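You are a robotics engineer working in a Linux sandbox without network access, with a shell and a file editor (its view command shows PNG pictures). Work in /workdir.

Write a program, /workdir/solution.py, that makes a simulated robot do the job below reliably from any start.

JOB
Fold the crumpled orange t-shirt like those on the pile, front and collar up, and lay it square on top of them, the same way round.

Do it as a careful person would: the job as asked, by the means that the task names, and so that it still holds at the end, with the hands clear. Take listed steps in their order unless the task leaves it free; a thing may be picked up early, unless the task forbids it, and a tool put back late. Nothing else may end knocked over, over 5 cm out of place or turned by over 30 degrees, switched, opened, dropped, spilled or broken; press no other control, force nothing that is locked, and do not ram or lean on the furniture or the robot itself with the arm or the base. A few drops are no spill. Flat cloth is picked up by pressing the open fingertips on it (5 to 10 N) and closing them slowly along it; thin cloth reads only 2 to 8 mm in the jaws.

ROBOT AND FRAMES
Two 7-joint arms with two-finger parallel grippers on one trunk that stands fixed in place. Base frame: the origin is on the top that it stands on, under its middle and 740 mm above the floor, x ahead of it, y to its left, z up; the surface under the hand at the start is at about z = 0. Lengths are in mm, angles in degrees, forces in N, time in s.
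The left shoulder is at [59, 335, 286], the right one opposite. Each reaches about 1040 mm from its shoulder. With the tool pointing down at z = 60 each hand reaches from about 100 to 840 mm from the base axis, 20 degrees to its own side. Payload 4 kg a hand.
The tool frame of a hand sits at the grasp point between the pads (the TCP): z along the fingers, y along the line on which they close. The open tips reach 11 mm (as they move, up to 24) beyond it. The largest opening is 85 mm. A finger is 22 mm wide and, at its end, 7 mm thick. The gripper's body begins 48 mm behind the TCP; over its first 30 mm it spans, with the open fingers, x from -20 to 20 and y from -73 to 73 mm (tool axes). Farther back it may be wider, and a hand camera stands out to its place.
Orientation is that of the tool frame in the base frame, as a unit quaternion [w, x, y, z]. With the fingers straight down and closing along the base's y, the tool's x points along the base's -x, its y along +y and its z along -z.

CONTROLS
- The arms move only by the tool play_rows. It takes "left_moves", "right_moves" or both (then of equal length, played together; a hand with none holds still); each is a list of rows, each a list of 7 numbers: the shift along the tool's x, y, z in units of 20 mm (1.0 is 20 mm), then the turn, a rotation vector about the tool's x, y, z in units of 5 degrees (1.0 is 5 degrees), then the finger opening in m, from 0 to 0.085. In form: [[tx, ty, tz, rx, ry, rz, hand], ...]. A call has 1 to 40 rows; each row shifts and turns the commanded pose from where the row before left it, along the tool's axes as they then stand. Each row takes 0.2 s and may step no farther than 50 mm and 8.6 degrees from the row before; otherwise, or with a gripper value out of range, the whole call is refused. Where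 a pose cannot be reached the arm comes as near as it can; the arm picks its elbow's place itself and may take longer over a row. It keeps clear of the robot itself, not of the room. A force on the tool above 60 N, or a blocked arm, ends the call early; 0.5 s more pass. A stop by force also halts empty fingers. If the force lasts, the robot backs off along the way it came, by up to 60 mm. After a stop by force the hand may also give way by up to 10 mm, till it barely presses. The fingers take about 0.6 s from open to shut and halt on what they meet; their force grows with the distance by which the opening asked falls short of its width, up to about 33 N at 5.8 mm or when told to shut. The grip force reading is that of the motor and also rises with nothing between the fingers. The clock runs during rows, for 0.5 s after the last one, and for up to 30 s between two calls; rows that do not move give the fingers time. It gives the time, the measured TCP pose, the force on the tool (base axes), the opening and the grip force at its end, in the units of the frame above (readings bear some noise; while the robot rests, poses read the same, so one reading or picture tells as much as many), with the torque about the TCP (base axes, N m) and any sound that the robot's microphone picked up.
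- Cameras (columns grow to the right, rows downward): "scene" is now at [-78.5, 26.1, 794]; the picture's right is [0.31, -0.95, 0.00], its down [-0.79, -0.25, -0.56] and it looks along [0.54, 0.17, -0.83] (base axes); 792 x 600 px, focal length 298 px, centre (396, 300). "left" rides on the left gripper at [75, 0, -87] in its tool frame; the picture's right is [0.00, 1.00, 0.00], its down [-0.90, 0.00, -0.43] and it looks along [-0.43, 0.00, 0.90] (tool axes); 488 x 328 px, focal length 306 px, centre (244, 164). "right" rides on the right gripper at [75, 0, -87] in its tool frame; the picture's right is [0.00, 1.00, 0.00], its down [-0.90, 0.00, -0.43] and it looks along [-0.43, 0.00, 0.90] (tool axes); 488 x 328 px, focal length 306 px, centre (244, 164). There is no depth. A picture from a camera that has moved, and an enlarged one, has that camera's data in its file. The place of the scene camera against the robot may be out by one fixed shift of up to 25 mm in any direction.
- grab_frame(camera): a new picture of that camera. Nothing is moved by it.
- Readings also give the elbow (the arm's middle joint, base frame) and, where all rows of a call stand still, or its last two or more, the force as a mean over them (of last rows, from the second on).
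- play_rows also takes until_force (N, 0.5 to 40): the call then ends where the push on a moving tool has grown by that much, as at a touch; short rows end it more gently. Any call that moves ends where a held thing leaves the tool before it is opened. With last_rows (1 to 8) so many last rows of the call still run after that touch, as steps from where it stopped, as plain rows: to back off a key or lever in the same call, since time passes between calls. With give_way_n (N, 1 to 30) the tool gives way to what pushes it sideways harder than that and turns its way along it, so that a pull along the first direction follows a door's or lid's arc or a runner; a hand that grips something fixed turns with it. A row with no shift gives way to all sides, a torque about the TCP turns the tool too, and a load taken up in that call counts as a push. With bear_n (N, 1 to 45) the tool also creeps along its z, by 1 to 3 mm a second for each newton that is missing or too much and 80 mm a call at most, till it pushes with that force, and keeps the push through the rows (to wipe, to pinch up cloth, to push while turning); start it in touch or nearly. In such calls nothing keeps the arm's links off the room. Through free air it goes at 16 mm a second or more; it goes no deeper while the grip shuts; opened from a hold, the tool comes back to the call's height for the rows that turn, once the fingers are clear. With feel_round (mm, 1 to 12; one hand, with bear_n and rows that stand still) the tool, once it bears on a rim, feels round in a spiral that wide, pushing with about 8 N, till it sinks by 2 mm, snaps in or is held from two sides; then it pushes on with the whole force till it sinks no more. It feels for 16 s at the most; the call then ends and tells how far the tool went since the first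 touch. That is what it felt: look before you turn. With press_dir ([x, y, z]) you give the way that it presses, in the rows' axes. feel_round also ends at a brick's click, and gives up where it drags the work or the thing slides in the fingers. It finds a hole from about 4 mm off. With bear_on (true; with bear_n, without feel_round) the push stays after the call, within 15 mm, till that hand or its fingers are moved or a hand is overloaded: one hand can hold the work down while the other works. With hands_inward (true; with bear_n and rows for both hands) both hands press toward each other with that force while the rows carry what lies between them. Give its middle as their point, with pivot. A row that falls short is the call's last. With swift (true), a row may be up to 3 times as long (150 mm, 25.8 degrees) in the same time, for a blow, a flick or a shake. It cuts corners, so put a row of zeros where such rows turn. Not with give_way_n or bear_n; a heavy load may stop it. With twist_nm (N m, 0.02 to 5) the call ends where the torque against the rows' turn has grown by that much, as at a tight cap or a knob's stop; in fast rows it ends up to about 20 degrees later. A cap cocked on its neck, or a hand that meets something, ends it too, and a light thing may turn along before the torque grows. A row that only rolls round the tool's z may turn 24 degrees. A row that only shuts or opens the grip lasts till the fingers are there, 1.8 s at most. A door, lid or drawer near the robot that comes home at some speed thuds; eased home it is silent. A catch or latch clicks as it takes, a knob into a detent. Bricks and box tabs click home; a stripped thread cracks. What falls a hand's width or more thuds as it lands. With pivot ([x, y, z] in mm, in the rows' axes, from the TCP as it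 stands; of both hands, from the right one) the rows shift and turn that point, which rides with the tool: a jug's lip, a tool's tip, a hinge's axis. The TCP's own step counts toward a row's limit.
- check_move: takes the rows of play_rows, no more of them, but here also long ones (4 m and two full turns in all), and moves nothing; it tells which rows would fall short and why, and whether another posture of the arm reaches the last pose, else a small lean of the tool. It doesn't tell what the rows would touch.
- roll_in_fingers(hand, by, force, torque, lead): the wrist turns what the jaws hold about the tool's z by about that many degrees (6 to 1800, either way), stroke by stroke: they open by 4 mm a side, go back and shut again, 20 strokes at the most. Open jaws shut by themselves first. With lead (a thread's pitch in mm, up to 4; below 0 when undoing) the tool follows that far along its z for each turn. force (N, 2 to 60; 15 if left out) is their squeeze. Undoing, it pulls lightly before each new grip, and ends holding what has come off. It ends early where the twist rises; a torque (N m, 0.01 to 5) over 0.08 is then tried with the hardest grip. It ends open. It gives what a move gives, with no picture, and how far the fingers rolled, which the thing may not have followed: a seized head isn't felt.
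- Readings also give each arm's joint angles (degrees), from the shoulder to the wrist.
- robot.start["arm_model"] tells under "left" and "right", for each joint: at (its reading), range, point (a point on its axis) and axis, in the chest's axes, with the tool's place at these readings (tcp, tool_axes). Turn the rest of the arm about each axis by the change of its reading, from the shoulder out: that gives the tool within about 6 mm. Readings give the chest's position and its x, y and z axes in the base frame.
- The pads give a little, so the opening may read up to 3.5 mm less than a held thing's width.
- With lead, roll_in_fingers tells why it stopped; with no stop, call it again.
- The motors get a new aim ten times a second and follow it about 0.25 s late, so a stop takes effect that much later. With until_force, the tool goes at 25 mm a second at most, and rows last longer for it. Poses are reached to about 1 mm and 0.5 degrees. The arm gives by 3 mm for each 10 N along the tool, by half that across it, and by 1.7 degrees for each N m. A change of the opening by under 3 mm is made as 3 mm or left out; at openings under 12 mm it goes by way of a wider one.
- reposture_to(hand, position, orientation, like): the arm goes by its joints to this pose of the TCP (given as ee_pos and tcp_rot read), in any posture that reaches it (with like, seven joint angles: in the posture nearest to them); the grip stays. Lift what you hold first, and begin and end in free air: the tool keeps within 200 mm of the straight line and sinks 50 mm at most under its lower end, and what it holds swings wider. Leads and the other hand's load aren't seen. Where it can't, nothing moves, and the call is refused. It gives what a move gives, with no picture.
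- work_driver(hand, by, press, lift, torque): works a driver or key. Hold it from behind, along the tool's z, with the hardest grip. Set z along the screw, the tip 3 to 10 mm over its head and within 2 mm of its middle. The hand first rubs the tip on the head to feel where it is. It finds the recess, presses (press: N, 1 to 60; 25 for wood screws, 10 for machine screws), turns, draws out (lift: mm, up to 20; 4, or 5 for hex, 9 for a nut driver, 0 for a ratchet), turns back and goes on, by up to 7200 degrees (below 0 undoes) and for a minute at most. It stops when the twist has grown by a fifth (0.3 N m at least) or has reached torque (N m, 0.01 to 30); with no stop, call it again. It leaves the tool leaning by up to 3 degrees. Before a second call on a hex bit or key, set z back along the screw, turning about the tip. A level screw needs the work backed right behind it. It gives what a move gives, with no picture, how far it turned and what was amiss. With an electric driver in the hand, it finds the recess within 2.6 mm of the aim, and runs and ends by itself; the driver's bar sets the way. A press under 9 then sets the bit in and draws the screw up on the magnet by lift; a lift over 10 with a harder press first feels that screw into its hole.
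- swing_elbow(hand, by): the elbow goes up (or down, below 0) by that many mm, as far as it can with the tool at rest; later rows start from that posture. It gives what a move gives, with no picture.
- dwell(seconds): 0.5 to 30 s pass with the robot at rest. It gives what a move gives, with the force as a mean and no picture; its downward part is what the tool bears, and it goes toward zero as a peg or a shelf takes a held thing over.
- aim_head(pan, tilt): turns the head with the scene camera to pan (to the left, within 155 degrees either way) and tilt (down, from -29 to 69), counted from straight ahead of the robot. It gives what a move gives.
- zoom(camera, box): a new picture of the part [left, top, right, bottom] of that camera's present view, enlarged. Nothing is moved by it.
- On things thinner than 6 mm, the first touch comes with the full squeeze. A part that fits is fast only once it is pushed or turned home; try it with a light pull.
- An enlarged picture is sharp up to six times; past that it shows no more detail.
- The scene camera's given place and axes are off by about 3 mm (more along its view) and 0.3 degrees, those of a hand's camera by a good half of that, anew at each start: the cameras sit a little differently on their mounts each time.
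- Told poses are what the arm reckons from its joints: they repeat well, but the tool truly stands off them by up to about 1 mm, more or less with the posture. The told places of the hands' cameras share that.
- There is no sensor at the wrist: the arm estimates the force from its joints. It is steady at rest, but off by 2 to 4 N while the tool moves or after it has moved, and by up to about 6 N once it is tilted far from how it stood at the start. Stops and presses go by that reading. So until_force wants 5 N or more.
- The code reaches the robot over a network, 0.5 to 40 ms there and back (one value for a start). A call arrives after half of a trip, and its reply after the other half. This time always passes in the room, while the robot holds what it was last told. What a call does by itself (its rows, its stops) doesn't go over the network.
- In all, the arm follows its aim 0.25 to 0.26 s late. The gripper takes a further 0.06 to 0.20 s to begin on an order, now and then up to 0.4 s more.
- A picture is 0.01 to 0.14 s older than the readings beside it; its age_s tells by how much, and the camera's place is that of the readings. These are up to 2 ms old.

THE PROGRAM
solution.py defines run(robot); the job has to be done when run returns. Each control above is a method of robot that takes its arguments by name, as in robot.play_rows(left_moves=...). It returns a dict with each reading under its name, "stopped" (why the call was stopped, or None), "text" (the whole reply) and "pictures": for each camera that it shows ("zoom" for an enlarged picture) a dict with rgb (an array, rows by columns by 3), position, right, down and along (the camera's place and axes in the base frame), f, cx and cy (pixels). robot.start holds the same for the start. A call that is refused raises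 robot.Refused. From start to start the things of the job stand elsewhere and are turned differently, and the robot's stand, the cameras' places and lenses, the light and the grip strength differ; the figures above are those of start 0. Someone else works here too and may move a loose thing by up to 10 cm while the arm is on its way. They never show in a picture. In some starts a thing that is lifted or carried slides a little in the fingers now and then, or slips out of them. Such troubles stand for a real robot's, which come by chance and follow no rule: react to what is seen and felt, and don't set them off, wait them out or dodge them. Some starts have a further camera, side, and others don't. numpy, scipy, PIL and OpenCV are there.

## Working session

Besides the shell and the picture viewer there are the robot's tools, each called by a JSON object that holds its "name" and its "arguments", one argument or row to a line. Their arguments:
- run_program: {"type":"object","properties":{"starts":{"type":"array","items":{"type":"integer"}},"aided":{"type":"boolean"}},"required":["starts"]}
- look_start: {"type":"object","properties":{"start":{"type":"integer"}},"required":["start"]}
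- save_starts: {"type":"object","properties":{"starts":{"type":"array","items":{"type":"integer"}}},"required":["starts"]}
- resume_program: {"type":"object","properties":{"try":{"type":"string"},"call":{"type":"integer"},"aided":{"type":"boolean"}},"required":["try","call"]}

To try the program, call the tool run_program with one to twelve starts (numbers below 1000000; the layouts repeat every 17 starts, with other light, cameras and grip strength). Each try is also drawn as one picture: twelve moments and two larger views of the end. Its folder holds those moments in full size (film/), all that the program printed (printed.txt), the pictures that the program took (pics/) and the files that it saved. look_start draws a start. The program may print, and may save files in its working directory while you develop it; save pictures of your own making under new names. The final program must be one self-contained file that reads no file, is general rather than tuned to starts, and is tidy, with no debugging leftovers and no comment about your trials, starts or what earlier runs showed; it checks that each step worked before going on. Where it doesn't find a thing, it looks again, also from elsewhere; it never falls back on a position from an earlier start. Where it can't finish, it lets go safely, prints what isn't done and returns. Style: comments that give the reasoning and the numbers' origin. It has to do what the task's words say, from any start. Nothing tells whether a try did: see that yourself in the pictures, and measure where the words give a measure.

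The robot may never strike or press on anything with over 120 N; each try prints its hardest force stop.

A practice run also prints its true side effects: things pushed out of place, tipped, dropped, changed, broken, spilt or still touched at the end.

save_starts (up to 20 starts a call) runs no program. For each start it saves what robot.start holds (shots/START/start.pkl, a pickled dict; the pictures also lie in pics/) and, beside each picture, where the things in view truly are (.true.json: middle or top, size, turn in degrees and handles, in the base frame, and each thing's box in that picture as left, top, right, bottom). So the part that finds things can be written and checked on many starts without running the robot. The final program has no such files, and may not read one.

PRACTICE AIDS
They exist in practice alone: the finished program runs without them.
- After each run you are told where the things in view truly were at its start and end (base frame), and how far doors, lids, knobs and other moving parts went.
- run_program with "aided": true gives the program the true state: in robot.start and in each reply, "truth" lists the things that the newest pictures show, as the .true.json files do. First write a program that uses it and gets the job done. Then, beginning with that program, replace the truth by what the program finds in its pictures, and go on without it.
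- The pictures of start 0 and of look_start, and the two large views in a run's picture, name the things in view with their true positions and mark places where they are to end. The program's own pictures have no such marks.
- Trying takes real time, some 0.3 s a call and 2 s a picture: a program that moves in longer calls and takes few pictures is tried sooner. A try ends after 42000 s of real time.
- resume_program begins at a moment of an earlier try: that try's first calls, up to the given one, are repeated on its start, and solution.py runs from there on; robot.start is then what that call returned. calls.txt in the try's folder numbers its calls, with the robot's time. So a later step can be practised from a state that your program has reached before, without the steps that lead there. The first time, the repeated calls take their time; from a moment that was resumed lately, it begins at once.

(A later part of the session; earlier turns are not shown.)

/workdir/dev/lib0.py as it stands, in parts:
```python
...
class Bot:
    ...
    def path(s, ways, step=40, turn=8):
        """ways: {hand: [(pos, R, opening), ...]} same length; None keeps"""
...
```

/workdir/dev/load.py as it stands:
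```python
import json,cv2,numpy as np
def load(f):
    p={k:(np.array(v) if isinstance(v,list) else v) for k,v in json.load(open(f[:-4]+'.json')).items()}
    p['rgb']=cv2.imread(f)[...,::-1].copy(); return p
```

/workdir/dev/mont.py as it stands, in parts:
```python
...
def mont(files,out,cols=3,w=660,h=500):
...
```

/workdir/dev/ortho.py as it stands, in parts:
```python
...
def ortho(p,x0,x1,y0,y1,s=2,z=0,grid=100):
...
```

{"name": "run_program", "arguments": {
  "starts": [2,36,53,9,26,43,11,28,45],
  "aided": true
}}

```text
start 2: the program ran to its end; ended at 86 s after 35 calls; force stops 0; side effects: none; picture: runs/009_start2/film.png
truly, at the start (base frame, mm): small t-shirt middle [160.0, -136.0, 24.0], its own corners (two of the hem, then the upper outer ends) [[168.0, -70.0, 1.0], [81.0, -137.0, 1.0], [210.0, -177.0, 1.0], [107.0, -122.0, 11.0]], the middle of its top edge [200.0, -129.0, 2.0], 22% lying open
truly, at the end (base frame, mm): small t-shirt middle [465.0, -21.0, 8.0], its own corners (two of the hem, then the upper outer ends) [[253.0, -175.0, 13.0], [304.0, 139.0, 11.0], [552.0, 173.0, 42.0], [600.0, -227.0, 5.0]], the middle of its top edge [477.0, -10.0, 15.0], 66% lying open; shallow wash basket middle [460.0, 346.0, 28.0], turned -83.0 degrees
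-76, 27] F[0, 2, 7] o2.4 g20
[477s t=36.4] play 5  [350, 180, 128] F[0, 0, -1] o40.1 g0 | [411, -76, 27] F[1, 2, 7] o2.4 g21
[548s t=42.9] play 27  [400, 329, 300] F[0, -1, 1] o85.3 g0 | [348, -322, 45] F[1, -1, -1] o2.4 g21
[568s t=45.0] play 7  [304, 71, 369] F[0, 1, 1] o85.3 g0 | [349, -322, 46] F[2, 0, -1] o2.4 g21
   own [[348, -325, 16], [293, -163, 1], [379, 152, 8], [412, -55, 1]] neck [300.0, 47.0, 3.0] open 0.38 top 44.0
dist [  5. 167. 473. 272.] take 2
[599s t=48.0] play 10  [380, 145, 26] F[1, 0, 0] o45.2 g0 | [349, -322, 46] F[2, 0, -1] o2.4 g21
[622s t=49.5] play 2  [381, 143, 27] F[-1, -1, 6] o3.1 g21 | [349, -322, 46] F[2, 0, -1] o2.4 g20
[656s t=52.3] play 11  [269, 79, 427] F[-1, 0, 0] o3.1 g21 | [272, -219, 431] F[0, -1, -1] o2.4 g21
[680s t=55.0] play 11  [271, 120, 430] F[-1, 0, 0] o3.1 g21 | [271, -259, 429] F[1, -1, -2] o2.4 g20
held {'right': 0, 'left': 2} span 379.7002633657238
   own [[270, -265, 399], [229, -134, 178], [263, 121, 407], [279, -150, 71]] neck [315.0, 71.0, 194.0] open 0.24 top 420.0
[715s t=59.4] play 19  [552, 116, 35] F[0, 0, 1] o3.1 g20 | [552, -257, 35] F[2, 2, 1] o2.4 g20
[727s t=61.5] play 5  [551, 116, 116] F[0, 2, 0] o40.5 g0 | [552, -258, 116] F[1, -1, -1] o40.5 g0
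[729s t=64.0] play 9  [380, 260, 300] F[0, 0, 0] o85.3 g0 | [289, -144, 410] F[0, -2, 2] o84.7 g0
   own [[539, -267, 3], [323, -122, 11], [551, 119, 36], [215, -132, 7]] neck [361.0, 86.0, 2.0] open 0.54 top 39.0
[735s t=67.6] play 13  [547, 114, 26] F[0, 1, 1] o45.6 g0 | [220, -130, 26] F[-2, 0, 3] o44.9 g0
[771s t=70.3] play 2  [547, 112, 27] F[-3, -2, 7] o4.4 g21 | [223, -129, 27] F[3, 2, 9] o2.4 g21
[825s t=74.4] play 17  [269, 131, 425] F[1, -1, 0] o4.4 g21 | [271, -270, 428] F[1, 1, -1] o2.4 g20
[847s t=76.2] play 10 stopped in row 7 (left hand): the force on the tool changed by as much [269, 145, 428] F[1, -3, 0] o4.8 g21 | [271, -286, 429] F[0, 4, 0] o2.4 g21
held {'left': 2, 'right': 3} span 431.5052027496308
   own [[253, -174, 84], [283, 120, 124], [274, 147, 450], [273, -286, 408]] neck [227.0, -33.0, 426.0] open 0.19 top 450.0
[899s t=80.8] play 20  [550, 145, 35] F[0, -4, 1] o4.8 g20 | [549, -284, 34] F[2, 6, 0] o2.4 g21
[919s t=83.3] play 5  [550, 147, 114] F[-2, 1, 0] o40.8 g0 | [549, -285, 115] F[1, 0, 0] o40.5 g0
[924s t=85.7] play 9  [381, 260, 300] F[0, 1, 1] o85.3 g0 | [287, -146, 409] F[-1, 0, 0] o85.3 g0
   own [[253, -175, 13], [304, 139, 11], [552, 173, 42], [600, -227, 5]] neck [477.0, -10.0, 15.0] open 0.66 top 48.0

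start 36: the program ran to its end; ended at 100 s after 35 calls; force stops 0; side effects: none; picture: runs/009_start36/film.png
truly, at the start (base frame, mm): small t-shirt middle [160.0, -136.0, 24.0], its own corners (two of the hem, then the upper outer ends) [[168.0, -70.0, 1.0], [81.0, -137.0, 1.0], [210.0, -177.0, 1.0], [107.0, -122.0, 11.0]], the middle of its top edge [200.0, -129.0, 2.0], 22% lying open; folded small t-shirt middle [129.0, -555.0, 31.0], turned -89.0 degrees
truly, at the end (base frame, mm): small t-shirt middle [476.0, -92.0, 7.0], its own corners (two of the hem, then the upper outer ends) [[267.0, -220.0, 10.0], [312.0, 90.0, 11.0], [503.0, 97.0, 1.0], [543.0, -301.0, 19.0]], the middle of its top edge [516.0, -93.0, 12.0], 69% lying open; shallow wash basket middle [460.0, 347.0, 28.0], turned -83.0 degrees
 -75, 26] F[1, 0, 5] o3.1 g22
[595s t=43.8] play 5  [350, 182, 127] F[1, 0, 0] o40.6 g0 | [410, -75, 26] F[1, 0, 5] o3.1 g22
[673s t=50.9] play 27  [400, 330, 300] F[0, -1, -1] o85.0 g0 | [350, -320, 49] F[0, 1, 1] o3.1 g22
[692s t=53.0] play 7  [303, 71, 371] F[3, 2, -1] o85.0 g0 | [350, -320, 49] F[0, 1, 1] o3.1 g22
   own [[348, -320, 25], [311, -116, 2], [321, 155, 12], [384, -35, 11]] neck [331.0, 55.0, 1.0] open 0.41 top 42.0
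dist [  2. 208. 476. 287.] take 2
[715s t=55.9] play 10  [322, 149, 26] F[0, 0, 0] o45.2 g0 | [350, -320, 49] F[0, 1, 0] o3.1 g22
[746s t=59.1] play 7  [324, 148, 26] F[1, 0, 4] o2.3 g25 | [350, -320, 49] F[0, 1, 1] o3.1 g21
[779s t=62.7] play 11  [271, 81, 428] F[-3, 0, 0] o2.3 g24 | [269, -221, 430] F[0, -2, -1] o3.1 g22
[800s t=65.3] play 10  [269, 120, 431] F[0, 0, 0] o2.3 g25 | [270, -260, 430] F[0, -1, -1] o3.1 g22
held {'right': 0, 'left': 2} span 379.80068457020974
   own [[268, -260, 406], [229, -124, 174], [267, 121, 416], [277, -156, 91]] neck [313.0, 55.0, 197.0] open 0.25 top 424.0
[842s t=69.8] play 19  [551, 116, 34] F[-1, 1, 0] o2.3 g24 | [550, -256, 34] F[0, -2, 0] o3.1 g22
[856s t=71.9] play 5  [551, 115, 115] F[0, 0, 0] o40.6 g0 | [550, -256, 115] F[1, -1, 0] o40.2 g0
[860s t=75.0] play 9  [380, 258, 300] F[-1, 1, 0] o85.0 g0 | [289, -143, 410] F[1, -1, 0] o84.6 g0
   own [[543, -269, 4], [304, -106, 24], [554, 133, 14], [256, -128, 1]] neck [375.0, 65.0, 2.0] open 0.47 top 39.0
[868s t=78.6] play 13  [552, 126, 27] F[0, 0, 4] o45.2 g0 | [261, -126, 27] F[1, -1, 2] o45.2 g1
[911s t=82.3] play 7  [552, 125, 29] F[-1, 1, 6] o3.5 g24 | [262, -125, 28] F[2, 0, 5] o3.5 g28
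[953s t=86.3] play 17  [268, 131, 426] F[2, -2, 0] o3.1 g23 | [272, -270, 428] F[1, 1, -1] o3.1 g27
[976s t=88.8] play 11 stopped in row 10 (left hand): the force on the tool changed by as muc [269, 157, 429] F[2, -5, 0] o3.1 g24 | [270, -296, 430] F[0, 3, 0] o3.5 g28
held {'left': 2, 'right': 3} span 452.70223105259817
   own [[257, -219, 112], [291, 79, 124], [266, 158, 418], [263, -293, 403]] neck [270.0, -57.0, 356.0] open 0.16 top 427.0
[1020s t=93.4] play 20  [551, 156, 36] F[0, -4, 0] o3.5 g24 | [551, -299, 36] F[1, 4, 2] o3.5 g29
[1039s t=96.8] play 5  [551, 159, 114] F[1, 1, 0] o40.6 g0 | [550, -301, 114] F[0, 0, -1] o40.6 g0
[1041s t=99.8] play 9  [381, 259, 301] F[-1, 1, 0] o85.0 g0 | [288, -145, 409] F[0, 0, 0] o85.0 g0
   own [[267, -220, 10], [312, 90, 11], [503, 97, 1], [543, -301, 19]] neck [516.0, -93.0, 12.0] open 0.69 top 35.0

start 53: the program ran to its end; ended at 92 s after 35 calls; force stops 0; side effects: none; picture: runs/009_start53/film.png
truly, at the start (base frame, mm): small t-shirt middle [160.0, -136.0, 24.0], its own corners (two of the hem, then the upper outer ends) [[168.0, -70.0, 1.0], [81.0, -137.0, 1.0], [210.0, -177.0, 1.0], [107.0, -122.0, 11.0]], the middle of its top edge [200.0, -129.0, 2.0], 22% lying open; folded small t-shirt middle [129.0, -555.0, 31.0], turned -89.0 degrees; folded small t-shirt middle [128.0, -563.0, 10.0], turned -91.0 degrees
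truly, at the end (base frame, mm): small t-shirt middle [477.0, -22.0, 7.0], its own corners (two of the hem, then the upper outer ends) [[330.0, -120.0, 3.0], [336.0, 169.0, 3.0], [467.0, 168.0, 1.0], [561.0, -274.0, 7.0]], the middle of its top edge [460.0, -68.0, 6.0], 62% lying open; shallow wash basket middle [460.0, 349.0, 28.0], turned -84.0 degrees
9.7 g18 | [414, -94, 27] F[1, 1, 2] o2.1 g6
[519s t=37.5] play 5  [350, 183, 126] F[0, -1, -1] o40.9 g0 | [414, -94, 27] F[1, 1, 3] o2.1 g7
[586s t=44.5] play 27  [401, 330, 300] F[-1, -1, 0] o85.1 g0 | [349, -320, 49] F[1, 0, -1] o2.1 g7
[610s t=47.2] play 7  [305, 72, 369] F[0, 0, 1] o85.1 g0 | [349, -320, 49] F[0, 0, -1] o2.1 g6
   own [[352, -319, 15], [480, -52, 6], [414, 28, 1], [294, -51, 1]] neck [306.0, 128.0, 25.0] open 0.39 top 55.0
dist [  2. 298. 354. 275.] take 2
[640s t=50.2] play 10  [415, 22, 28] F[1, 0, 4] o45.6 g1 | [349, -320, 49] F[0, 0, -1] o2.1 g6
[677s t=52.9] play 7  [415, 23, 30] F[2, 3, 13] o3.6 g10 | [349, -320, 49] F[0, 0, -1] o2.1 g7
[707s t=56.4] play 11  [270, 78, 425] F[0, 0, -1] o3.2 g8 | [271, -221, 429] F[2, 0, -4] o1.5 g6
[730s t=59.9] play 11  [268, 121, 430] F[0, 0, 0] o3.2 g8 | [269, -260, 431] F[2, -1, -2] o2.1 g7
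held {'right': 0, 'left': 2} span 380.9044630875306
   own [[271, -257, 397], [302, -49, 195], [287, 100, 342], [253, -118, 90]] neck [249.0, 115.0, 192.0] open 0.2 top 419.0
[767s t=64.5] play 19  [552, 116, 35] F[-1, 1, 0] o3.2 g9 | [550, -257, 33] F[1, 1, -2] o2.1 g7
[782s t=66.6] play 5  [552, 116, 115] F[0, -1, 0] o40.5 g0 | [550, -258, 114] F[-1, 0, -2] o40.1 g0
[784s t=69.0] play 9  [380, 261, 299] F[1, 0, 1] o85.1 g0 | [288, -145, 409] F[0, 0, -1] o85.1 g0
   own [[547, -268, 3], [383, -78, 2], [519, 97, 1], [231, -154, 10]] neck [316.0, 91.0, 2.0] open 0.63 top 33.0
[792s t=72.9] play 14  [515, 91, 28] F[0, -2, 7] o45.6 g1 | [235, -152, 27] F[2, 0, -1] o45.2 g0
[837s t=76.0] play 7  [518, 92, 29] F[0, 0, 14] o6.1 g11 | [238, -150, 27] F[3, 1, 4] o2.9 g15
[891s t=80.4] play 19  [268, 129, 425] F[0, -6, -1] o4.8 g22 | [271, -269, 429] F[4, 5, -2] o2.5 g16
[906s t=81.9] play 11 stopped in row 5 (left hand): the force on the tool changed by as much [268, 136, 427] F[1, -7, 0] o4.8 g22 | [271, -277, 430] F[2, 8, -1] o2.9 g16
held {'left': 2, 'right': 3} span 413.22187744600353
   own [[292, -133, 121], [286, 154, 157], [270, 157, 322], [272, -277, 411]] neck [228.0, -46.0, 336.0] open 0.2 top 419.0
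[953s t=86.5] play 20  [549, 136, 34] F[-2, -7, 1] o4.8 g22 | [552, -276, 35] F[1, 8, -2] o2.9 g16
[972s t=89.7] play 5  [550, 141, 111] F[0, -1, 1] o40.1 g0 | [552, -278, 114] F[3, 1, -2] o39.5 g0
[974s t=92.4] play 9  [379, 262, 299] F[0, 0, -1] o85.1 g0 | [287, -142, 408] F[2, 0, -1] o84.7 g0
   own [[330, -120, 3], [336, 169, 3], [467, 168, 1], [561, -274, 7]] neck [460.0, -68.0, 6.0] open 0.62 top 28.0

start 9: the program ran to its end; ended at 92 s after 35 calls; force stops 0; side effects: none; picture: runs/009_start9/film.png
truly, at the start (base frame, mm): small t-shirt middle [139.0, -98.0, 24.0], its own corners (two of the hem, then the upper outer ends) [[134.0, -32.0, 1.0], [62.0, -115.0, 1.0], [197.0, -128.0, 1.0], [85.0, -96.0, 11.0]], the middle of its top edge [177.0, -83.0, 2.0], 22% lying open
truly, at the end (base frame, mm): small t-shirt middle [460.0, -25.0, 7.0], its own corners (two of the hem, then the upper outer ends) [[251.0, -188.0, 5.0], [284.0, 131.0, 3.0], [574.0, 195.0, 12.0], [564.0, -245.0, 15.0]], the middle of its top edge [474.0, -21.0, 9.0], 70% lying open; shallow wash basket middle [408.0, 390.0, 28.0], turned -82.0 degrees
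] o39.5 g0 | [397, -94, 26] F[-1, 0, 5] o2.5 g35
[574s t=44.2] play 27  [400, 330, 300] F[0, -1, 0] o85.2 g0 | [348, -322, 48] F[0, 0, -1] o2.5 g34
[605s t=47.0] play 7  [304, 71, 368] F[0, 0, 2] o85.2 g0 | [348, -322, 48] F[-1, 0, -2] o2.5 g34
   own [[347, -322, 34], [376, -153, 1], [253, 147, 11], [314, 20, 30]] neck [402.0, 69.0, 11.0] open 0.4 top 47.0
dist [  4. 169. 477. 342.] take 2
[651s t=50.9] play 11  [255, 142, 26] F[1, 1, 0] o45.2 g0 | [348, -322, 48] F[0, 0, -2] o2.5 g35
[672s t=52.5] play 2  [256, 140, 26] F[0, -1, 10] o2.8 g35 | [348, -322, 48] F[-1, 1, -2] o2.5 g35
[704s t=56.0] play 11  [270, 79, 427] F[-1, 1, 0] o2.8 g35 | [271, -218, 429] F[-1, 1, 0] o2.5 g35
[723s t=58.9] play 11  [270, 120, 429] F[1, 0, 0] o2.8 g35 | [270, -260, 429] F[0, 1, -1] o2.5 g35
held {'right': 0, 'left': 2} span 380.50052562381563
   own [[269, -261, 415], [255, -127, 165], [271, 121, 414], [302, -168, 70]] neck [328.0, 61.0, 186.0] open 0.27 top 421.0
[761s t=63.3] play 19  [533, 116, 44] F[-28, -1, 17] o2.8 g35 | [532, -258, 42] F[-28, 1, 13] o2.5 g35
[779s t=65.9] play 5 stopped in row 5 (left hand): the arm was blocked (hand on something o [519, 119, 56] F[-1, 1, 1] o40.0 g0 | [517, -258, 68] F[0, 1, 1] o40.5 g0
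[781s t=68.4] play 9  [384, 260, 304] F[1, 0, 2] o84.8 g0 | [291, -145, 413] F[-1, 1, 0] o85.2 g0
   own [[538, -268, 21], [305, -120, 17], [543, 129, 24], [221, -163, 4]] neck [340.0, 70.0, 2.0] open 0.49 top 56.0
[788s t=72.2] play 14  [539, 123, 28] F[-7, 0, 7] o44.8 g0 | [226, -161, 27] F[0, 0, 0] o45.2 g0
[806s t=73.8] play 2  [538, 123, 28] F[-11, 0, 8] o2.8 g34 | [227, -160, 26] F[0, 1, 6] o1.5 g34
[850s t=78.1] play 18  [284, 124, 437] F[1, 1, 1] o2.8 g35 | [271, -269, 428] F[0, 1, -1] o1.5 g35
[877s t=81.2] play 13  [271, 169, 429] F[0, -2, 1] o2.8 g35 | [270, -310, 429] F[0, 4, 1] o1.5 g35
held {'left': 2, 'right': 3} span 478.80052213839537
   own [[257, -198, 97], [297, 100, 118], [271, 170, 421], [267, -304, 403]] neck [234.0, -50.0, 354.0] open 0.17 top 431.0
[920s t=85.8] play 20  [532, 166, 44] F[-26, -5, 17] o2.8 g35 | [531, -306, 40] F[-23, 4, 13] o1.5 g35
[937s t=88.3] play 5 stopped in row 5 (left hand): the arm was blocked (hand on something o [518, 168, 58] F[0, 0, 2] o40.0 g0 | [517, -307, 81] F[0, 0, 0] o39.5 g0
[940s t=91.6] play 10  [383, 260, 302] F[0, 0, 1] o85.2 g0 | [291, -144, 412] F[0, 1, -1] o84.8 g0
   own [[251, -188, 5], [284, 131, 3], [574, 195, 12], [564, -245, 15]] neck [474.0, -21.0, 9.0] open 0.7 top 34.0

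start 26: the program ran to its end; ended at 102 s after 35 calls; force stops 0; side effects: none; picture: runs/009_start26/film.png
truly, at the start (base frame, mm): small t-shirt middle [139.0, -98.0, 24.0], its own corners (two of the hem, then the upper outer ends) [[134.0, -32.0, 1.0], [62.0, -115.0, 1.0], [197.0, -128.0, 1.0], [85.0, -96.0, 11.0]], the middle of its top edge [177.0, -83.0, 2.0], 22% lying open; folded small t-shirt middle [79.0, -505.0, 31.0], turned -89.0 degrees
truly, at the end (base frame, mm): small t-shirt middle [468.0, -64.0, 7.0], its own corners (two of the hem, then the upper outer ends) [[268.0, -224.0, 2.0], [288.0, 77.0, 3.0], [542.0, 172.0, 12.0], [536.0, -279.0, 17.0]], the middle of its top edge [484.0, -49.0, 21.0], 69% lying open; shallow wash basket middle [408.0, 390.0, 28.0], turned -82.0 degrees
331, 300] F[0, -1, 2] o85.1 g0 | [348, -322, 48] F[2, 0, -1] o2.7 g9
[719s t=53.0] play 7  [302, 71, 368] F[0, -1, 0] o85.1 g0 | [348, -322, 48] F[2, 0, -1] o2.7 g9
   own [[346, -322, 32], [380, -134, 2], [278, 157, 8], [389, 13, 19]] neck [395.0, 84.0, 2.0] open 0.37 top 44.0
dist [  4. 188. 482. 335.] take 2
[746s t=56.3] play 11  [278, 151, 26] F[1, 0, 2] o45.2 g0 | [348, -322, 48] F[2, 0, -1] o2.7 g9
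[774s t=59.2] play 7  [280, 150, 26] F[3, -1, 6] o3.0 g20 | [348, -322, 48] F[2, 0, -1] o2.7 g8
[806s t=62.7] play 11  [269, 79, 428] F[0, -1, 1] o3.0 g19 | [271, -219, 430] F[2, -1, -1] o2.7 g8
[831s t=66.2] play 11  [271, 119, 430] F[1, -1, 0] o3.0 g18 | [269, -259, 430] F[1, -1, 0] o2.7 g9
held {'right': 0, 'left': 2} span 377.6066207046693
   own [[266, -259, 414], [266, -118, 156], [271, 119, 412], [308, -166, 76]] neck [325.0, 63.0, 185.0] open 0.25 top 422.0
[870s t=70.5] play 19  [533, 115, 41] F[-28, -3, 15] o3.0 g19 | [531, -257, 42] F[-24, 1, 15] o2.7 g9
[885s t=72.9] play 5 stopped in row 5 (left hand): the arm was blocked (hand on something o [517, 119, 54] F[-2, 2, -1] o40.3 g0 | [515, -256, 59] F[1, -2, -1] o39.5 g0
[889s t=76.0] play 9  [385, 259, 304] F[0, -1, 0] o85.1 g0 | [292, -144, 414] F[2, 0, -2] o84.7 g0
   own [[536, -269, 18], [287, -108, 14], [555, 122, 10], [244, -159, 1]] neck [339.0, 74.0, 2.0] open 0.5 top 41.0
[895s t=79.7] play 14  [546, 112, 31] F[-16, 2, 12] o45.2 g0 | [249, -156, 26] F[1, 0, 3] o45.2 g0
[930s t=83.1] play 7  [544, 113, 32] F[-17, 2, 5] o2.3 g22 | [249, -156, 27] F[3, 1, 5] o4.2 g20
[972s t=88.1] play 19  [297, 118, 442] F[0, 0, 1] o2.3 g23 | [270, -270, 429] F[1, -1, -1] o3.4 g19
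[1005s t=92.1] play 15 stopped in row 15 (right hand): the force on the tool changed by as mu [270, 168, 429] F[0, -4, 2] o2.3 g22 | [270, -308, 430] F[2, 2, 0] o4.2 g20
held {'left': 2, 'right': 3} span 476.10105019837965
   own [[257, -220, 113], [282, 66, 126], [271, 169, 404], [273, -303, 400]] neck [241.0, -67.0, 382.0] open 0.17 top 426.0
[1044s t=96.6] play 20  [532, 168, 44] F[-24, -8, 16] o2.3 g23 | [531, -306, 42] F[-23, 4, 14] o4.2 g20
[1056s t=99.0] play 5 stopped in row 5 (left hand): the arm was blocked (hand on something o [516, 172, 60] F[-2, 0, 1] o40.3 g0 | [518, -309, 82] F[2, -1, 2] o39.9 g0
[1059s t=102.3] play 10  [384, 260, 302] F[1, -2, -1] o85.1 g0 | [294, -145, 414] F[2, -1, -3] o85.1 g0
   own [[268, -224, 2], [288, 77, 3], [542, 172, 12], [536, -279, 17]] neck [484.0, -49.0, 21.0] open 0.69 top 35.0

start 43: the program ran to its end; ended at 92 s after 35 calls; force stops 0; side effects: none; picture: runs/009_start43/film.png
truly, at the start (base frame, mm): small t-shirt middle [139.0, -98.0, 24.0], its own corners (two of the hem, then the upper outer ends) [[134.0, -32.0, 1.0], [62.0, -115.0, 1.0], [197.0, -128.0, 1.0], [85.0, -96.0, 11.0]], the middle of its top edge [177.0, -83.0, 2.0], 22% lying open; folded small t-shirt middle [79.0, -505.0, 31.0], turned -89.0 degrees
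truly, at the end (base frame, mm): small t-shirt middle [450.0, -122.0, 17.0], its own corners (two of the hem, then the upper outer ends) [[245.0, -219.0, 6.0], [402.0, -59.0, 22.0], [532.0, -2.0, 32.0], [567.0, -168.0, 11.0]], the middle of its top edge [424.0, -41.0, 2.0], 32% lying open; shallow wash basket middle [408.0, 390.0, 28.0], turned -82.0 degrees
[1, 2, 0] o2.8 g15
[698s t=47.9] play 7  [304, 71, 367] F[1, 1, -1] o85.2 g0 | [348, -320, 49] F[0, 2, 0] o2.8 g15
   own [[349, -321, 33], [270, -115, 2], [332, 73, 1], [301, 6, 29]] neck [422.0, 96.0, 13.0] open 0.34 top 51.0
dist [  1. 220. 393. 330.] take 2
[723s t=50.8] play 10  [333, 67, 28] F[-2, 4, 8] o45.6 g1 | [348, -320, 49] F[0, 2, 0] o2.8 g15
[773s t=53.9] play 7  [335, 63, 30] F[-1, -2, 13] o4.3 g35 | [348, -320, 49] F[0, 3, 0] o2.8 g15
[808s t=56.7] play 11  [271, 79, 424] F[0, 0, -1] o4.0 g35 | [271, -220, 430] F[1, 2, -1] o2.8 g15
[840s t=60.2] play 11  [269, 118, 429] F[1, -1, 0] o4.0 g35 | [270, -260, 430] F[0, 3, 0] o2.8 g15
held {'right': 0, 'left': 2} span 378.0032407268488
   own [[272, -260, 414], [245, -92, 171], [237, 160, 286], [223, 51, 304]] neck [328.0, 158.0, 378.0] open 0.25 top 431.0
[883s t=64.6] play 19  [533, 113, 43] F[-28, -1, 15] o4.0 g35 | [532, -260, 43] F[-27, 3, 16] o2.8 g15
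[897s t=67.0] play 5 stopped in row 5 (left hand): the arm was blocked (hand on something o [519, 118, 55] F[0, 1, 1] o40.0 g0 | [514, -258, 59] F[0, 1, 1] o40.9 g0
[900s t=70.3] play 10  [384, 259, 304] F[1, 1, 0] o85.2 g0 | [293, -145, 413] F[0, 1, -2] o84.9 g0
   own [[545, -275, 10], [294, -106, 12], [413, 173, 12], [411, 45, 10]] neck [606.0, 158.0, 11.0] open 0.61 top 44.0
[907s t=73.8] play 12  [418, 168, 26] F[0, 3, 4] o45.3 g1 | [414, 42, 26] F[1, 2, 3] o45.3 g0
[939s t=76.5] play 7  [418, 166, 28] F[1, -2, 8] o4.7 g21 | [419, 43, 28] F[2, 1, 6] o8.7 g4
[1007s t=82.5] play 14 stopped in row 11 (left hand): the arm was blocked; the commanded pose [337, 66, 292] F[2, -13, -1] o4.0 g35 | [336, -91, 286] F[-2, 14, 0] o5.3 g30
[1019s t=83.7] play 40 stopped in row 4 (right hand): the force on the tool changed by as muc [334, 63, 298] F[2, -8, -2] o4.0 g35 | [331, -89, 292] F[-1, 9, -1] o5.3 g29
held {'left': 2, 'right': 3} span 152.36187187088507
   own [[393, -200, 2], [264, -50, 125], [331, 59, 281], [334, -87, 283]] neck [376.0, 17.0, 64.0] open 0.17 top 296.0
[1072s t=88.8] play 22  [533, -9, 49] F[-52, 0, 10] o4.0 g35 | [534, -144, 45] F[-29, 12, 15] o4.7 g28
[1079s t=89.5] play 5 stopped in row 1 (left hand): the arm was blocked (hand on something o [533, -9, 51] F[1, 2, 0] o40.0 g0 | [534, -144, 45] F[0, 2, 0] o39.7 g0
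[1086s t=92.4] play 10  [390, 259, 307] F[-1, 0, 2] o85.2 g0 | [294, -145, 413] F[1, 1, -2] o85.2 g0
   own [[245, -219, 6], [402, -59, 22], [532, -2, 32], [567, -168, 11]] neck [424.0, -41.0, 2.0] open 0.32 top 71.0

start 11: the program ran to its end; ended at 94 s after 35 calls; force stops 0; side effects: none; picture: runs/009_start11/film.png
truly, at the start (base frame, mm): small t-shirt middle [142.0, -131.0, 24.0], its own corners (two of the hem, then the upper outer ends) [[150.0, -65.0, 1.0], [63.0, -131.0, 1.0], [192.0, -173.0, 1.0], [89.0, -117.0, 11.0]], the middle of its top edge [182.0, -124.0, 2.0], 22% lying open; folded small t-shirt middle [129.0, -555.0, 31.0], turned -89.0 degrees; folded small t-shirt middle [128.0, -563.0, 10.0], turned -91.0 degrees
truly, at the end (base frame, mm): small t-shirt middle [466.0, -59.0, 6.0], its own corners (two of the hem, then the upper outer ends) [[243.0, -187.0, 13.0], [291.0, 118.0, 11.0], [583.0, 169.0, 19.0], [556.0, -296.0, 4.0]], the middle of its top edge [492.0, -68.0, 13.0], 73% lying open; shallow wash basket middle [459.0, 347.0, 28.0], turned -83.0 degrees
, 27] F[-1, -1, 7] o2.5 g34
[512s t=37.2] play 5  [351, 181, 127] F[0, 0, 0] o40.0 g0 | [416, -80, 27] F[-1, -1, 7] o2.5 g34
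[585s t=43.5] play 27  [399, 330, 300] F[1, 0, 0] o84.8 g0 | [348, -322, 47] F[0, -1, 0] o2.5 g34
[613s t=45.6] play 7  [305, 70, 369] F[0, 0, 0] o84.8 g0 | [348, -322, 47] F[0, -1, 1] o2.5 g34
   own [[348, -322, 31], [280, -168, 2], [253, 40, 2], [274, -37, 2]] neck [403.0, 94.0, 9.0] open 0.34 top 43.0
dist [  3. 167. 373. 293.] take 2
[659s t=49.1] play 12  [255, 34, 26] F[1, 1, 1] o44.8 g0 | [348, -322, 47] F[0, -1, 1] o2.5 g34
[717s t=54.8] play 2  [256, 33, 26] F[-1, 0, 7] o4.5 g3 | [348, -322, 47] F[0, -1, 1] o2.5 g34
[753s t=58.2] play 11  [272, 81, 427] F[-1, 0, 0] o4.5 g3 | [270, -219, 430] F[0, -1, -2] o2.5 g34
[785s t=61.7] play 11  [270, 120, 429] F[1, -1, -1] o4.5 g4 | [270, -259, 430] F[0, -1, -1] o2.5 g34
held {'right': 0, 'left': 2} span 378.80013199575313
   own [[270, -259, 413], [205, -128, 169], [269, 121, 409], [264, 4, 326]] neck [291.0, 95.0, 178.0] open 0.22 top 420.0
[825s t=66.2] play 19  [552, 116, 34] F[-1, 0, 1] o4.5 g3 | [549, -256, 33] F[-2, -2, 0] o2.5 g34
[837s t=68.9] play 5  [551, 114, 113] F[0, 0, 0] o40.3 g0 | [549, -255, 114] F[0, -2, -1] o40.3 g0
[839s t=71.9] play 9  [380, 261, 301] F[1, 0, 0] o85.1 g0 | [288, -145, 409] F[0, 0, 0] o85.1 g0
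   own [[544, -265, 20], [308, -110, 12], [563, 122, 21], [221, -154, 7]] neck [347.0, 76.0, 2.0] open 0.54 top 42.0
[845s t=75.7] play 14  [560, 116, 26] F[0, -1, 1] o45.6 g1 | [226, -151, 26] F[0, -2, 3] o45.6 g0
[859s t=77.0] play 2  [559, 114, 28] F[-2, 0, 7] o3.1 g34 | [227, -149, 27] F[0, -1, 6] o2.5 g34
[906s t=81.3] play 18  [270, 129, 428] F[0, 0, 0] o3.1 g34 | [271, -269, 428] F[-1, -2, -1] o2.5 g33
[933s t=84.1] play 11 stopped in row 11 (left hand): the force on the tool changed by as muc [270, 163, 429] F[0, -3, -1] o3.1 g34 | [271, -303, 430] F[-1, 2, 0] o2.5 g34
held {'left': 2, 'right': 3} span 466.1009118206057
   own [[251, -202, 94], [289, 92, 112], [271, 164, 425], [272, -303, 408]] neck [226.0, -58.0, 406.0] open 0.2 top 437.0
[973s t=88.6] play 20  [551, 159, 35] F[-1, -3, 2] o3.1 g35 | [551, -299, 34] F[-1, 0, 0] o2.5 g34
[985s t=90.5] play 5  [550, 159, 115] F[0, 0, -1] o40.0 g0 | [551, -300, 114] F[-1, -1, -1] o40.3 g0
[989s t=93.6] play 9  [380, 260, 300] F[1, 0, 1] o85.1 g0 | [290, -145, 410] F[1, -1, 0] o85.1 g0
   own [[243, -187, 13], [291, 118, 11], [583, 169, 19], [556, -296, 4]] neck [492.0, -68.0, 13.0] open 0.73 top 27.0

start 28: the program ran to its end; ended at 97 s after 35 calls; force stops 0; side effects: none; picture: runs/009_start28/film.png
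truly, at the start (base frame, mm): small t-shirt middle [142.0, -131.0, 24.0], its own corners (two of the hem, then the upper outer ends) [[150.0, -65.0, 1.0], [63.0, -131.0, 1.0], [192.0, -173.0, 1.0], [89.0, -117.0, 11.0]], the middle of its top edge [182.0, -124.0, 2.0], 22% lying open; folded small t-shirt middle [129.0, -555.0, 31.0], turned -89.0 degrees; folded small t-shirt middle [128.0, -563.0, 10.0], turned -91.0 degrees
truly, at the end (base frame, mm): small t-shirt middle [473.0, -63.0, 7.0], its own corners (two of the hem, then the upper outer ends) [[247.0, -180.0, 15.0], [320.0, 124.0, 8.0], [548.0, 148.0, 19.0], [554.0, -300.0, 12.0]], the middle of its top edge [504.0, -71.0, 11.0], 71% lying open; shallow wash basket middle [460.0, 347.0, 28.0], turned -83.0 degrees
26] F[1, 1, 6] o2.5 g29
[608s t=40.5] play 5  [348, 181, 129] F[0, 0, 0] o39.5 g0 | [410, -66, 26] F[1, 0, 6] o2.5 g29
[676s t=47.6] play 27  [400, 330, 300] F[0, 0, 0] o85.2 g0 | [349, -321, 47] F[3, 1, 0] o2.5 g28
[690s t=49.5] play 7  [304, 70, 369] F[-1, -1, -2] o85.2 g0 | [349, -321, 47] F[3, 1, 0] o2.5 g28
   own [[349, -327, 18], [345, -165, 1], [278, 150, 7], [389, -31, 12]] neck [359.0, 30.0, 2.0] open 0.42 top 43.0
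dist [  7. 155. 475. 292.] take 2
[715s t=53.4] play 11  [281, 142, 26] F[0, -1, 1] o45.2 g0 | [349, -321, 47] F[2, 1, 0] o2.5 g28
[741s t=56.2] play 7  [282, 141, 26] F[0, -2, 6] o2.8 g38 | [349, -321, 47] F[2, 1, 0] o2.5 g28
[769s t=59.6] play 11  [270, 80, 428] F[0, 0, 0] o2.8 g38 | [272, -220, 430] F[2, 1, -1] o2.5 g29
[793s t=63.1] play 11  [269, 120, 430] F[0, -1, 0] o2.8 g38 | [269, -258, 430] F[2, 1, -1] o2.5 g28
held {'right': 0, 'left': 2} span 377.90001323101325
   own [[268, -264, 403], [226, -137, 178], [268, 120, 412], [265, -157, 77]] neck [310.0, 64.0, 191.0] open 0.23 top 424.0
[829s t=67.7] play 19  [552, 116, 36] F[-2, 0, 2] o2.8 g38 | [550, -257, 34] F[1, 0, 0] o2.5 g28
[843s t=70.4] play 5  [552, 115, 114] F[-2, -1, 1] o40.0 g0 | [549, -257, 113] F[2, -1, 0] o40.5 g0
[845s t=73.5] play 9  [381, 260, 302] F[0, 0, 0] o84.8 g0 | [290, -146, 411] F[1, 3, -1] o85.2 g0
   own [[544, -263, 6], [320, -120, 12], [559, 125, 28], [221, -137, 13]] neck [358.0, 82.0, 3.0] open 0.54 top 40.0
[851s t=77.1] play 13  [555, 120, 26] F[0, -1, 4] o45.2 g0 | [226, -136, 26] F[0, -1, 2] o45.2 g0
[890s t=80.5] play 7  [555, 119, 28] F[-2, -1, 5] o3.2 g35 | [228, -135, 27] F[4, 0, 8] o2.5 g35
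[939s t=85.2] play 17  [269, 128, 426] F[0, -1, 0] o3.2 g35 | [267, -269, 428] F[2, 0, 1] o2.5 g34
[959s t=87.2] play 11 stopped in row 8 (right hand): the force on the tool changed by as muc [270, 149, 429] F[-1, -3, 1] o3.2 g35 | [269, -290, 429] F[1, 2, -1] o2.5 g34
held {'left': 2, 'right': 3} span 438.4008211671141
   own [[244, -186, 91], [297, 105, 119], [268, 150, 429], [272, -289, 416]] neck [227.0, -51.0, 397.0] open 0.2 top 437.0
[1007s t=91.9] play 20  [552, 147, 37] F[-1, -2, 1] o3.2 g35 | [551, -285, 34] F[1, 2, 1] o2.5 g35
[1017s t=93.8] play 5  [551, 148, 116] F[0, 0, 0] o40.5 g0 | [551, -287, 116] F[2, 0, -1] o40.5 g0
[1019s t=96.9] play 9  [380, 258, 300] F[-1, -1, 0] o85.2 g0 | [291, -144, 411] F[1, 1, -1] o84.8 g0
   own [[247, -180, 15], [320, 124, 8], [548, 148, 19], [554, -300, 12]] neck [504.0, -71.0, 11.0] open 0.71 top 34.0

start 45: the program ran to its end; ended at 94 s after 35 calls; force stops 0; side effects: none; picture: runs/009_start45/film.png
truly, at the start (base frame, mm): small t-shirt middle [142.0, -131.0, 24.0], its own corners (two of the hem, then the upper outer ends) [[150.0, -65.0, 1.0], [63.0, -131.0, 1.0], [192.0, -173.0, 1.0], [89.0, -117.0, 11.0]], the middle of its top edge [182.0, -124.0, 2.0], 22% lying open; folded small t-shirt middle [129.0, -555.0, 31.0], turned -89.0 degrees; folded small t-shirt middle [128.0, -563.0, 10.0], turned -91.0 degrees
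truly, at the end (base frame, mm): small t-shirt middle [468.0, -62.0, 7.0], its own corners (two of the hem, then the upper outer ends) [[251.0, -203.0, 6.0], [294.0, 108.0, 2.0], [549.0, 157.0, 16.0], [559.0, -281.0, 19.0]], the middle of its top edge [500.0, -47.0, 26.0], 70% lying open; shallow wash basket middle [461.0, 349.0, 28.0], turned -84.0 degrees
5, 28] F[0, 3, 5] o3.6 g22
[537s t=38.8] play 5  [349, 184, 126] F[-3, 1, 1] o40.0 g0 | [415, -75, 28] F[0, 2, 5] o3.6 g22
[617s t=45.9] play 27  [400, 330, 300] F[-1, 0, 0] o85.2 g0 | [349, -320, 48] F[0, 0, -2] o3.2 g36
[642s t=48.0] play 7  [302, 71, 369] F[-1, 0, 2] o85.2 g0 | [349, -320, 48] F[0, 0, -2] o3.2 g36
   own [[347, -327, 21], [297, -181, 1], [277, 140, 3], [355, -75, 1]] neck [309.0, 55.0, 2.0] open 0.35 top 48.0
dist [  8. 149. 466. 245.] take 2
[677s t=51.2] play 11  [277, 132, 26] F[-2, 1, 0] o45.2 g0 | [349, -320, 48] F[1, 0, -2] o3.2 g36
[702s t=53.5] play 7  [280, 134, 26] F[-2, -1, 3] o2.7 g36 | [349, -320, 48] F[0, 0, -2] o3.2 g36
[725s t=56.2] play 11  [269, 79, 428] F[-1, -1, -1] o2.7 g36 | [269, -219, 430] F[2, 2, -2] o3.2 g35
[747s t=59.0] play 11  [270, 120, 431] F[-2, 1, 1] o2.7 g36 | [271, -261, 430] F[1, 1, -1] o3.2 g36
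held {'right': 0, 'left': 2} span 380.90378050106034
   own [[269, -267, 403], [244, -147, 188], [269, 120, 409], [280, -160, 65]] neck [286.0, 69.0, 184.0] open 0.22 top 418.0
[793s t=64.1] play 19  [551, 114, 34] F[-1, -1, 1] o2.7 g36 | [549, -257, 35] F[1, 1, 0] o3.2 g36
[809s t=66.8] play 5  [552, 114, 115] F[-3, 2, 0] o40.0 g0 | [550, -258, 114] F[1, 1, -1] o40.0 g0
[811s t=69.9] play 9  [380, 260, 299] F[-1, 0, 0] o85.2 g0 | [288, -145, 409] F[2, 1, -2] o85.2 g0
   own [[545, -276, 7], [331, -136, 21], [555, 120, 18], [219, -143, 5]] neck [352.0, 81.0, 2.0] open 0.56 top 44.0
[817s t=73.5] play 13  [551, 115, 27] F[-2, 2, 2] o45.2 g0 | [225, -140, 26] F[0, 2, 0] o45.2 g0
[863s t=77.5] play 7  [552, 113, 28] F[-3, -1, 6] o4.1 g36 | [226, -140, 27] F[2, 2, 4] o2.4 g36
[911s t=81.6] play 17  [271, 129, 428] F[-2, 1, 1] o4.1 g36 | [270, -271, 428] F[0, 2, 0] o2.0 g36
[932s t=83.5] play 11 stopped in row 7 (left hand): the force on the tool changed by as much [271, 146, 428] F[-2, -2, 1] o4.1 g36 | [270, -287, 429] F[1, 3, 0] o2.4 g36
held {'left': 2, 'right': 3} span 433.4011305938183
   own [[255, -201, 88], [290, 91, 109], [271, 148, 418], [271, -279, 404]] neck [236.0, -37.0, 412.0] open 0.19 top 431.0
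[976s t=88.1] play 20  [552, 144, 36] F[-1, -1, 2] o4.1 g36 | [551, -284, 35] F[0, 3, 1] o2.4 g36
[990s t=90.8] play 5  [551, 144, 116] F[-2, 0, 1] o40.0 g0 | [550, -284, 115] F[0, 2, 0] o40.5 g0
[992s t=93.9] play 9  [380, 260, 299] F[0, 1, 0] o84.8 g0 | [288, -143, 409] F[1, 1, 0] o85.2 g0
   own [[251, -203, 6], [294, 108, 2], [549, 157, 16], [559, -281, 19]] neck [500.0, -47.0, 26.0] open 0.7 top 31.0
```

```bash
cd /workdir; python3 - <<'E'
import sys,glob; sys.path.insert(0,'dev')
from load import *; from ortho import *; from mont import mont
o=[]
for k in (2,36,53,9,26,11,28,45):
    f=sorted(glob.glob(f'runs/009_start{k}/pics/*_right.png'))[-1]
    o.append(ortho(load(f),130,680,-350,250,1.2,5,100)[...,::-1])
mont(o,'dev/m.png',4,500,460)
E
```

```text
(no output)
```

View /workdir/dev/m.png

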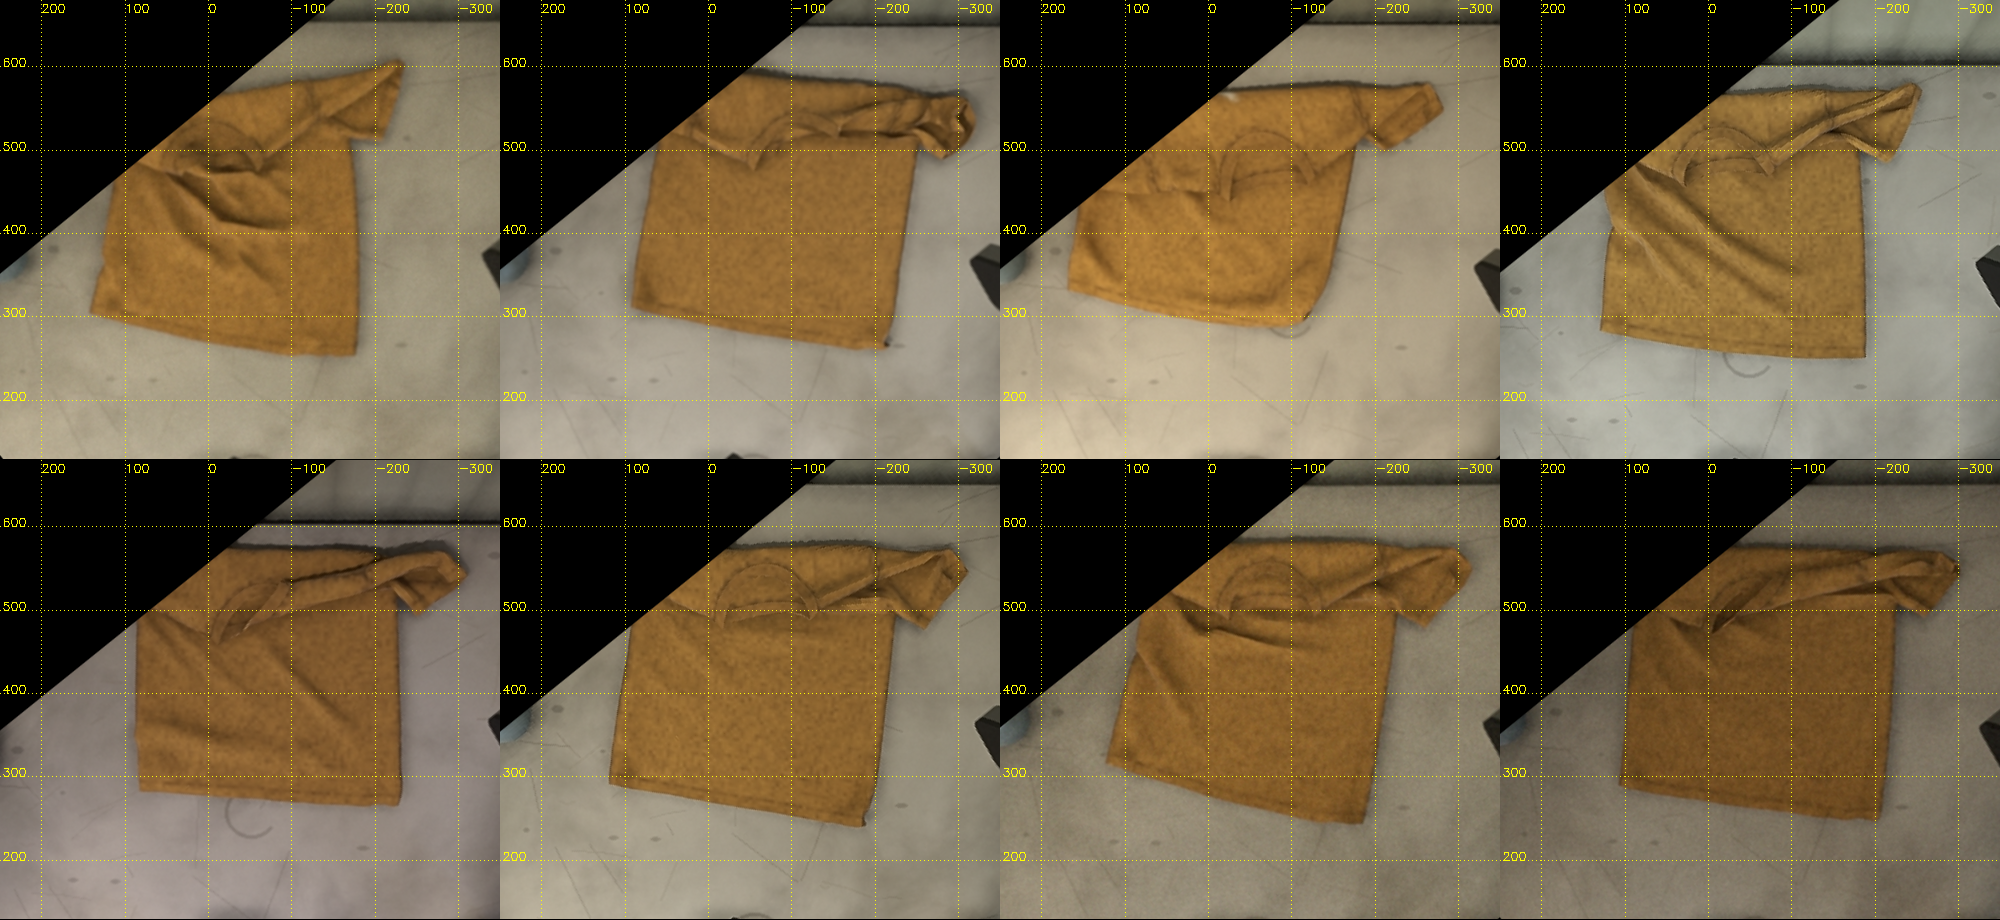

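```bash
cd /workdir; ls runs/009_start2/pics/*.png | xargs -n1 basename | tr '\n' ' '; python3 - <<'E'
import sys,glob; sys.path.insert(0,'dev')
from load import *; from ortho import *; from mont import mont
o=[]
for j in range(3):
  for k in (2,53,9,43,11,45):
    fs=[f for f in sorted(glob.glob(f'runs/009_start{k}/pics/*.png'))[3:] if 'scene' not in f]
    f=fs[(0,1,3)[j]]
    o.append(ortho(load(f),130,630,-330,250,1.5,5,0)[...,::-1])
mont(o,'dev/m.png',6,340,300)
E
```

```text
000_left.png 000_right.png 000_scene.png 011_right.png 019_left.png 026_left.png 027_scene.png 032_right.png 033_scene.png 040_left.png 041_scene.png 046_right.png 047_scene.png 
```

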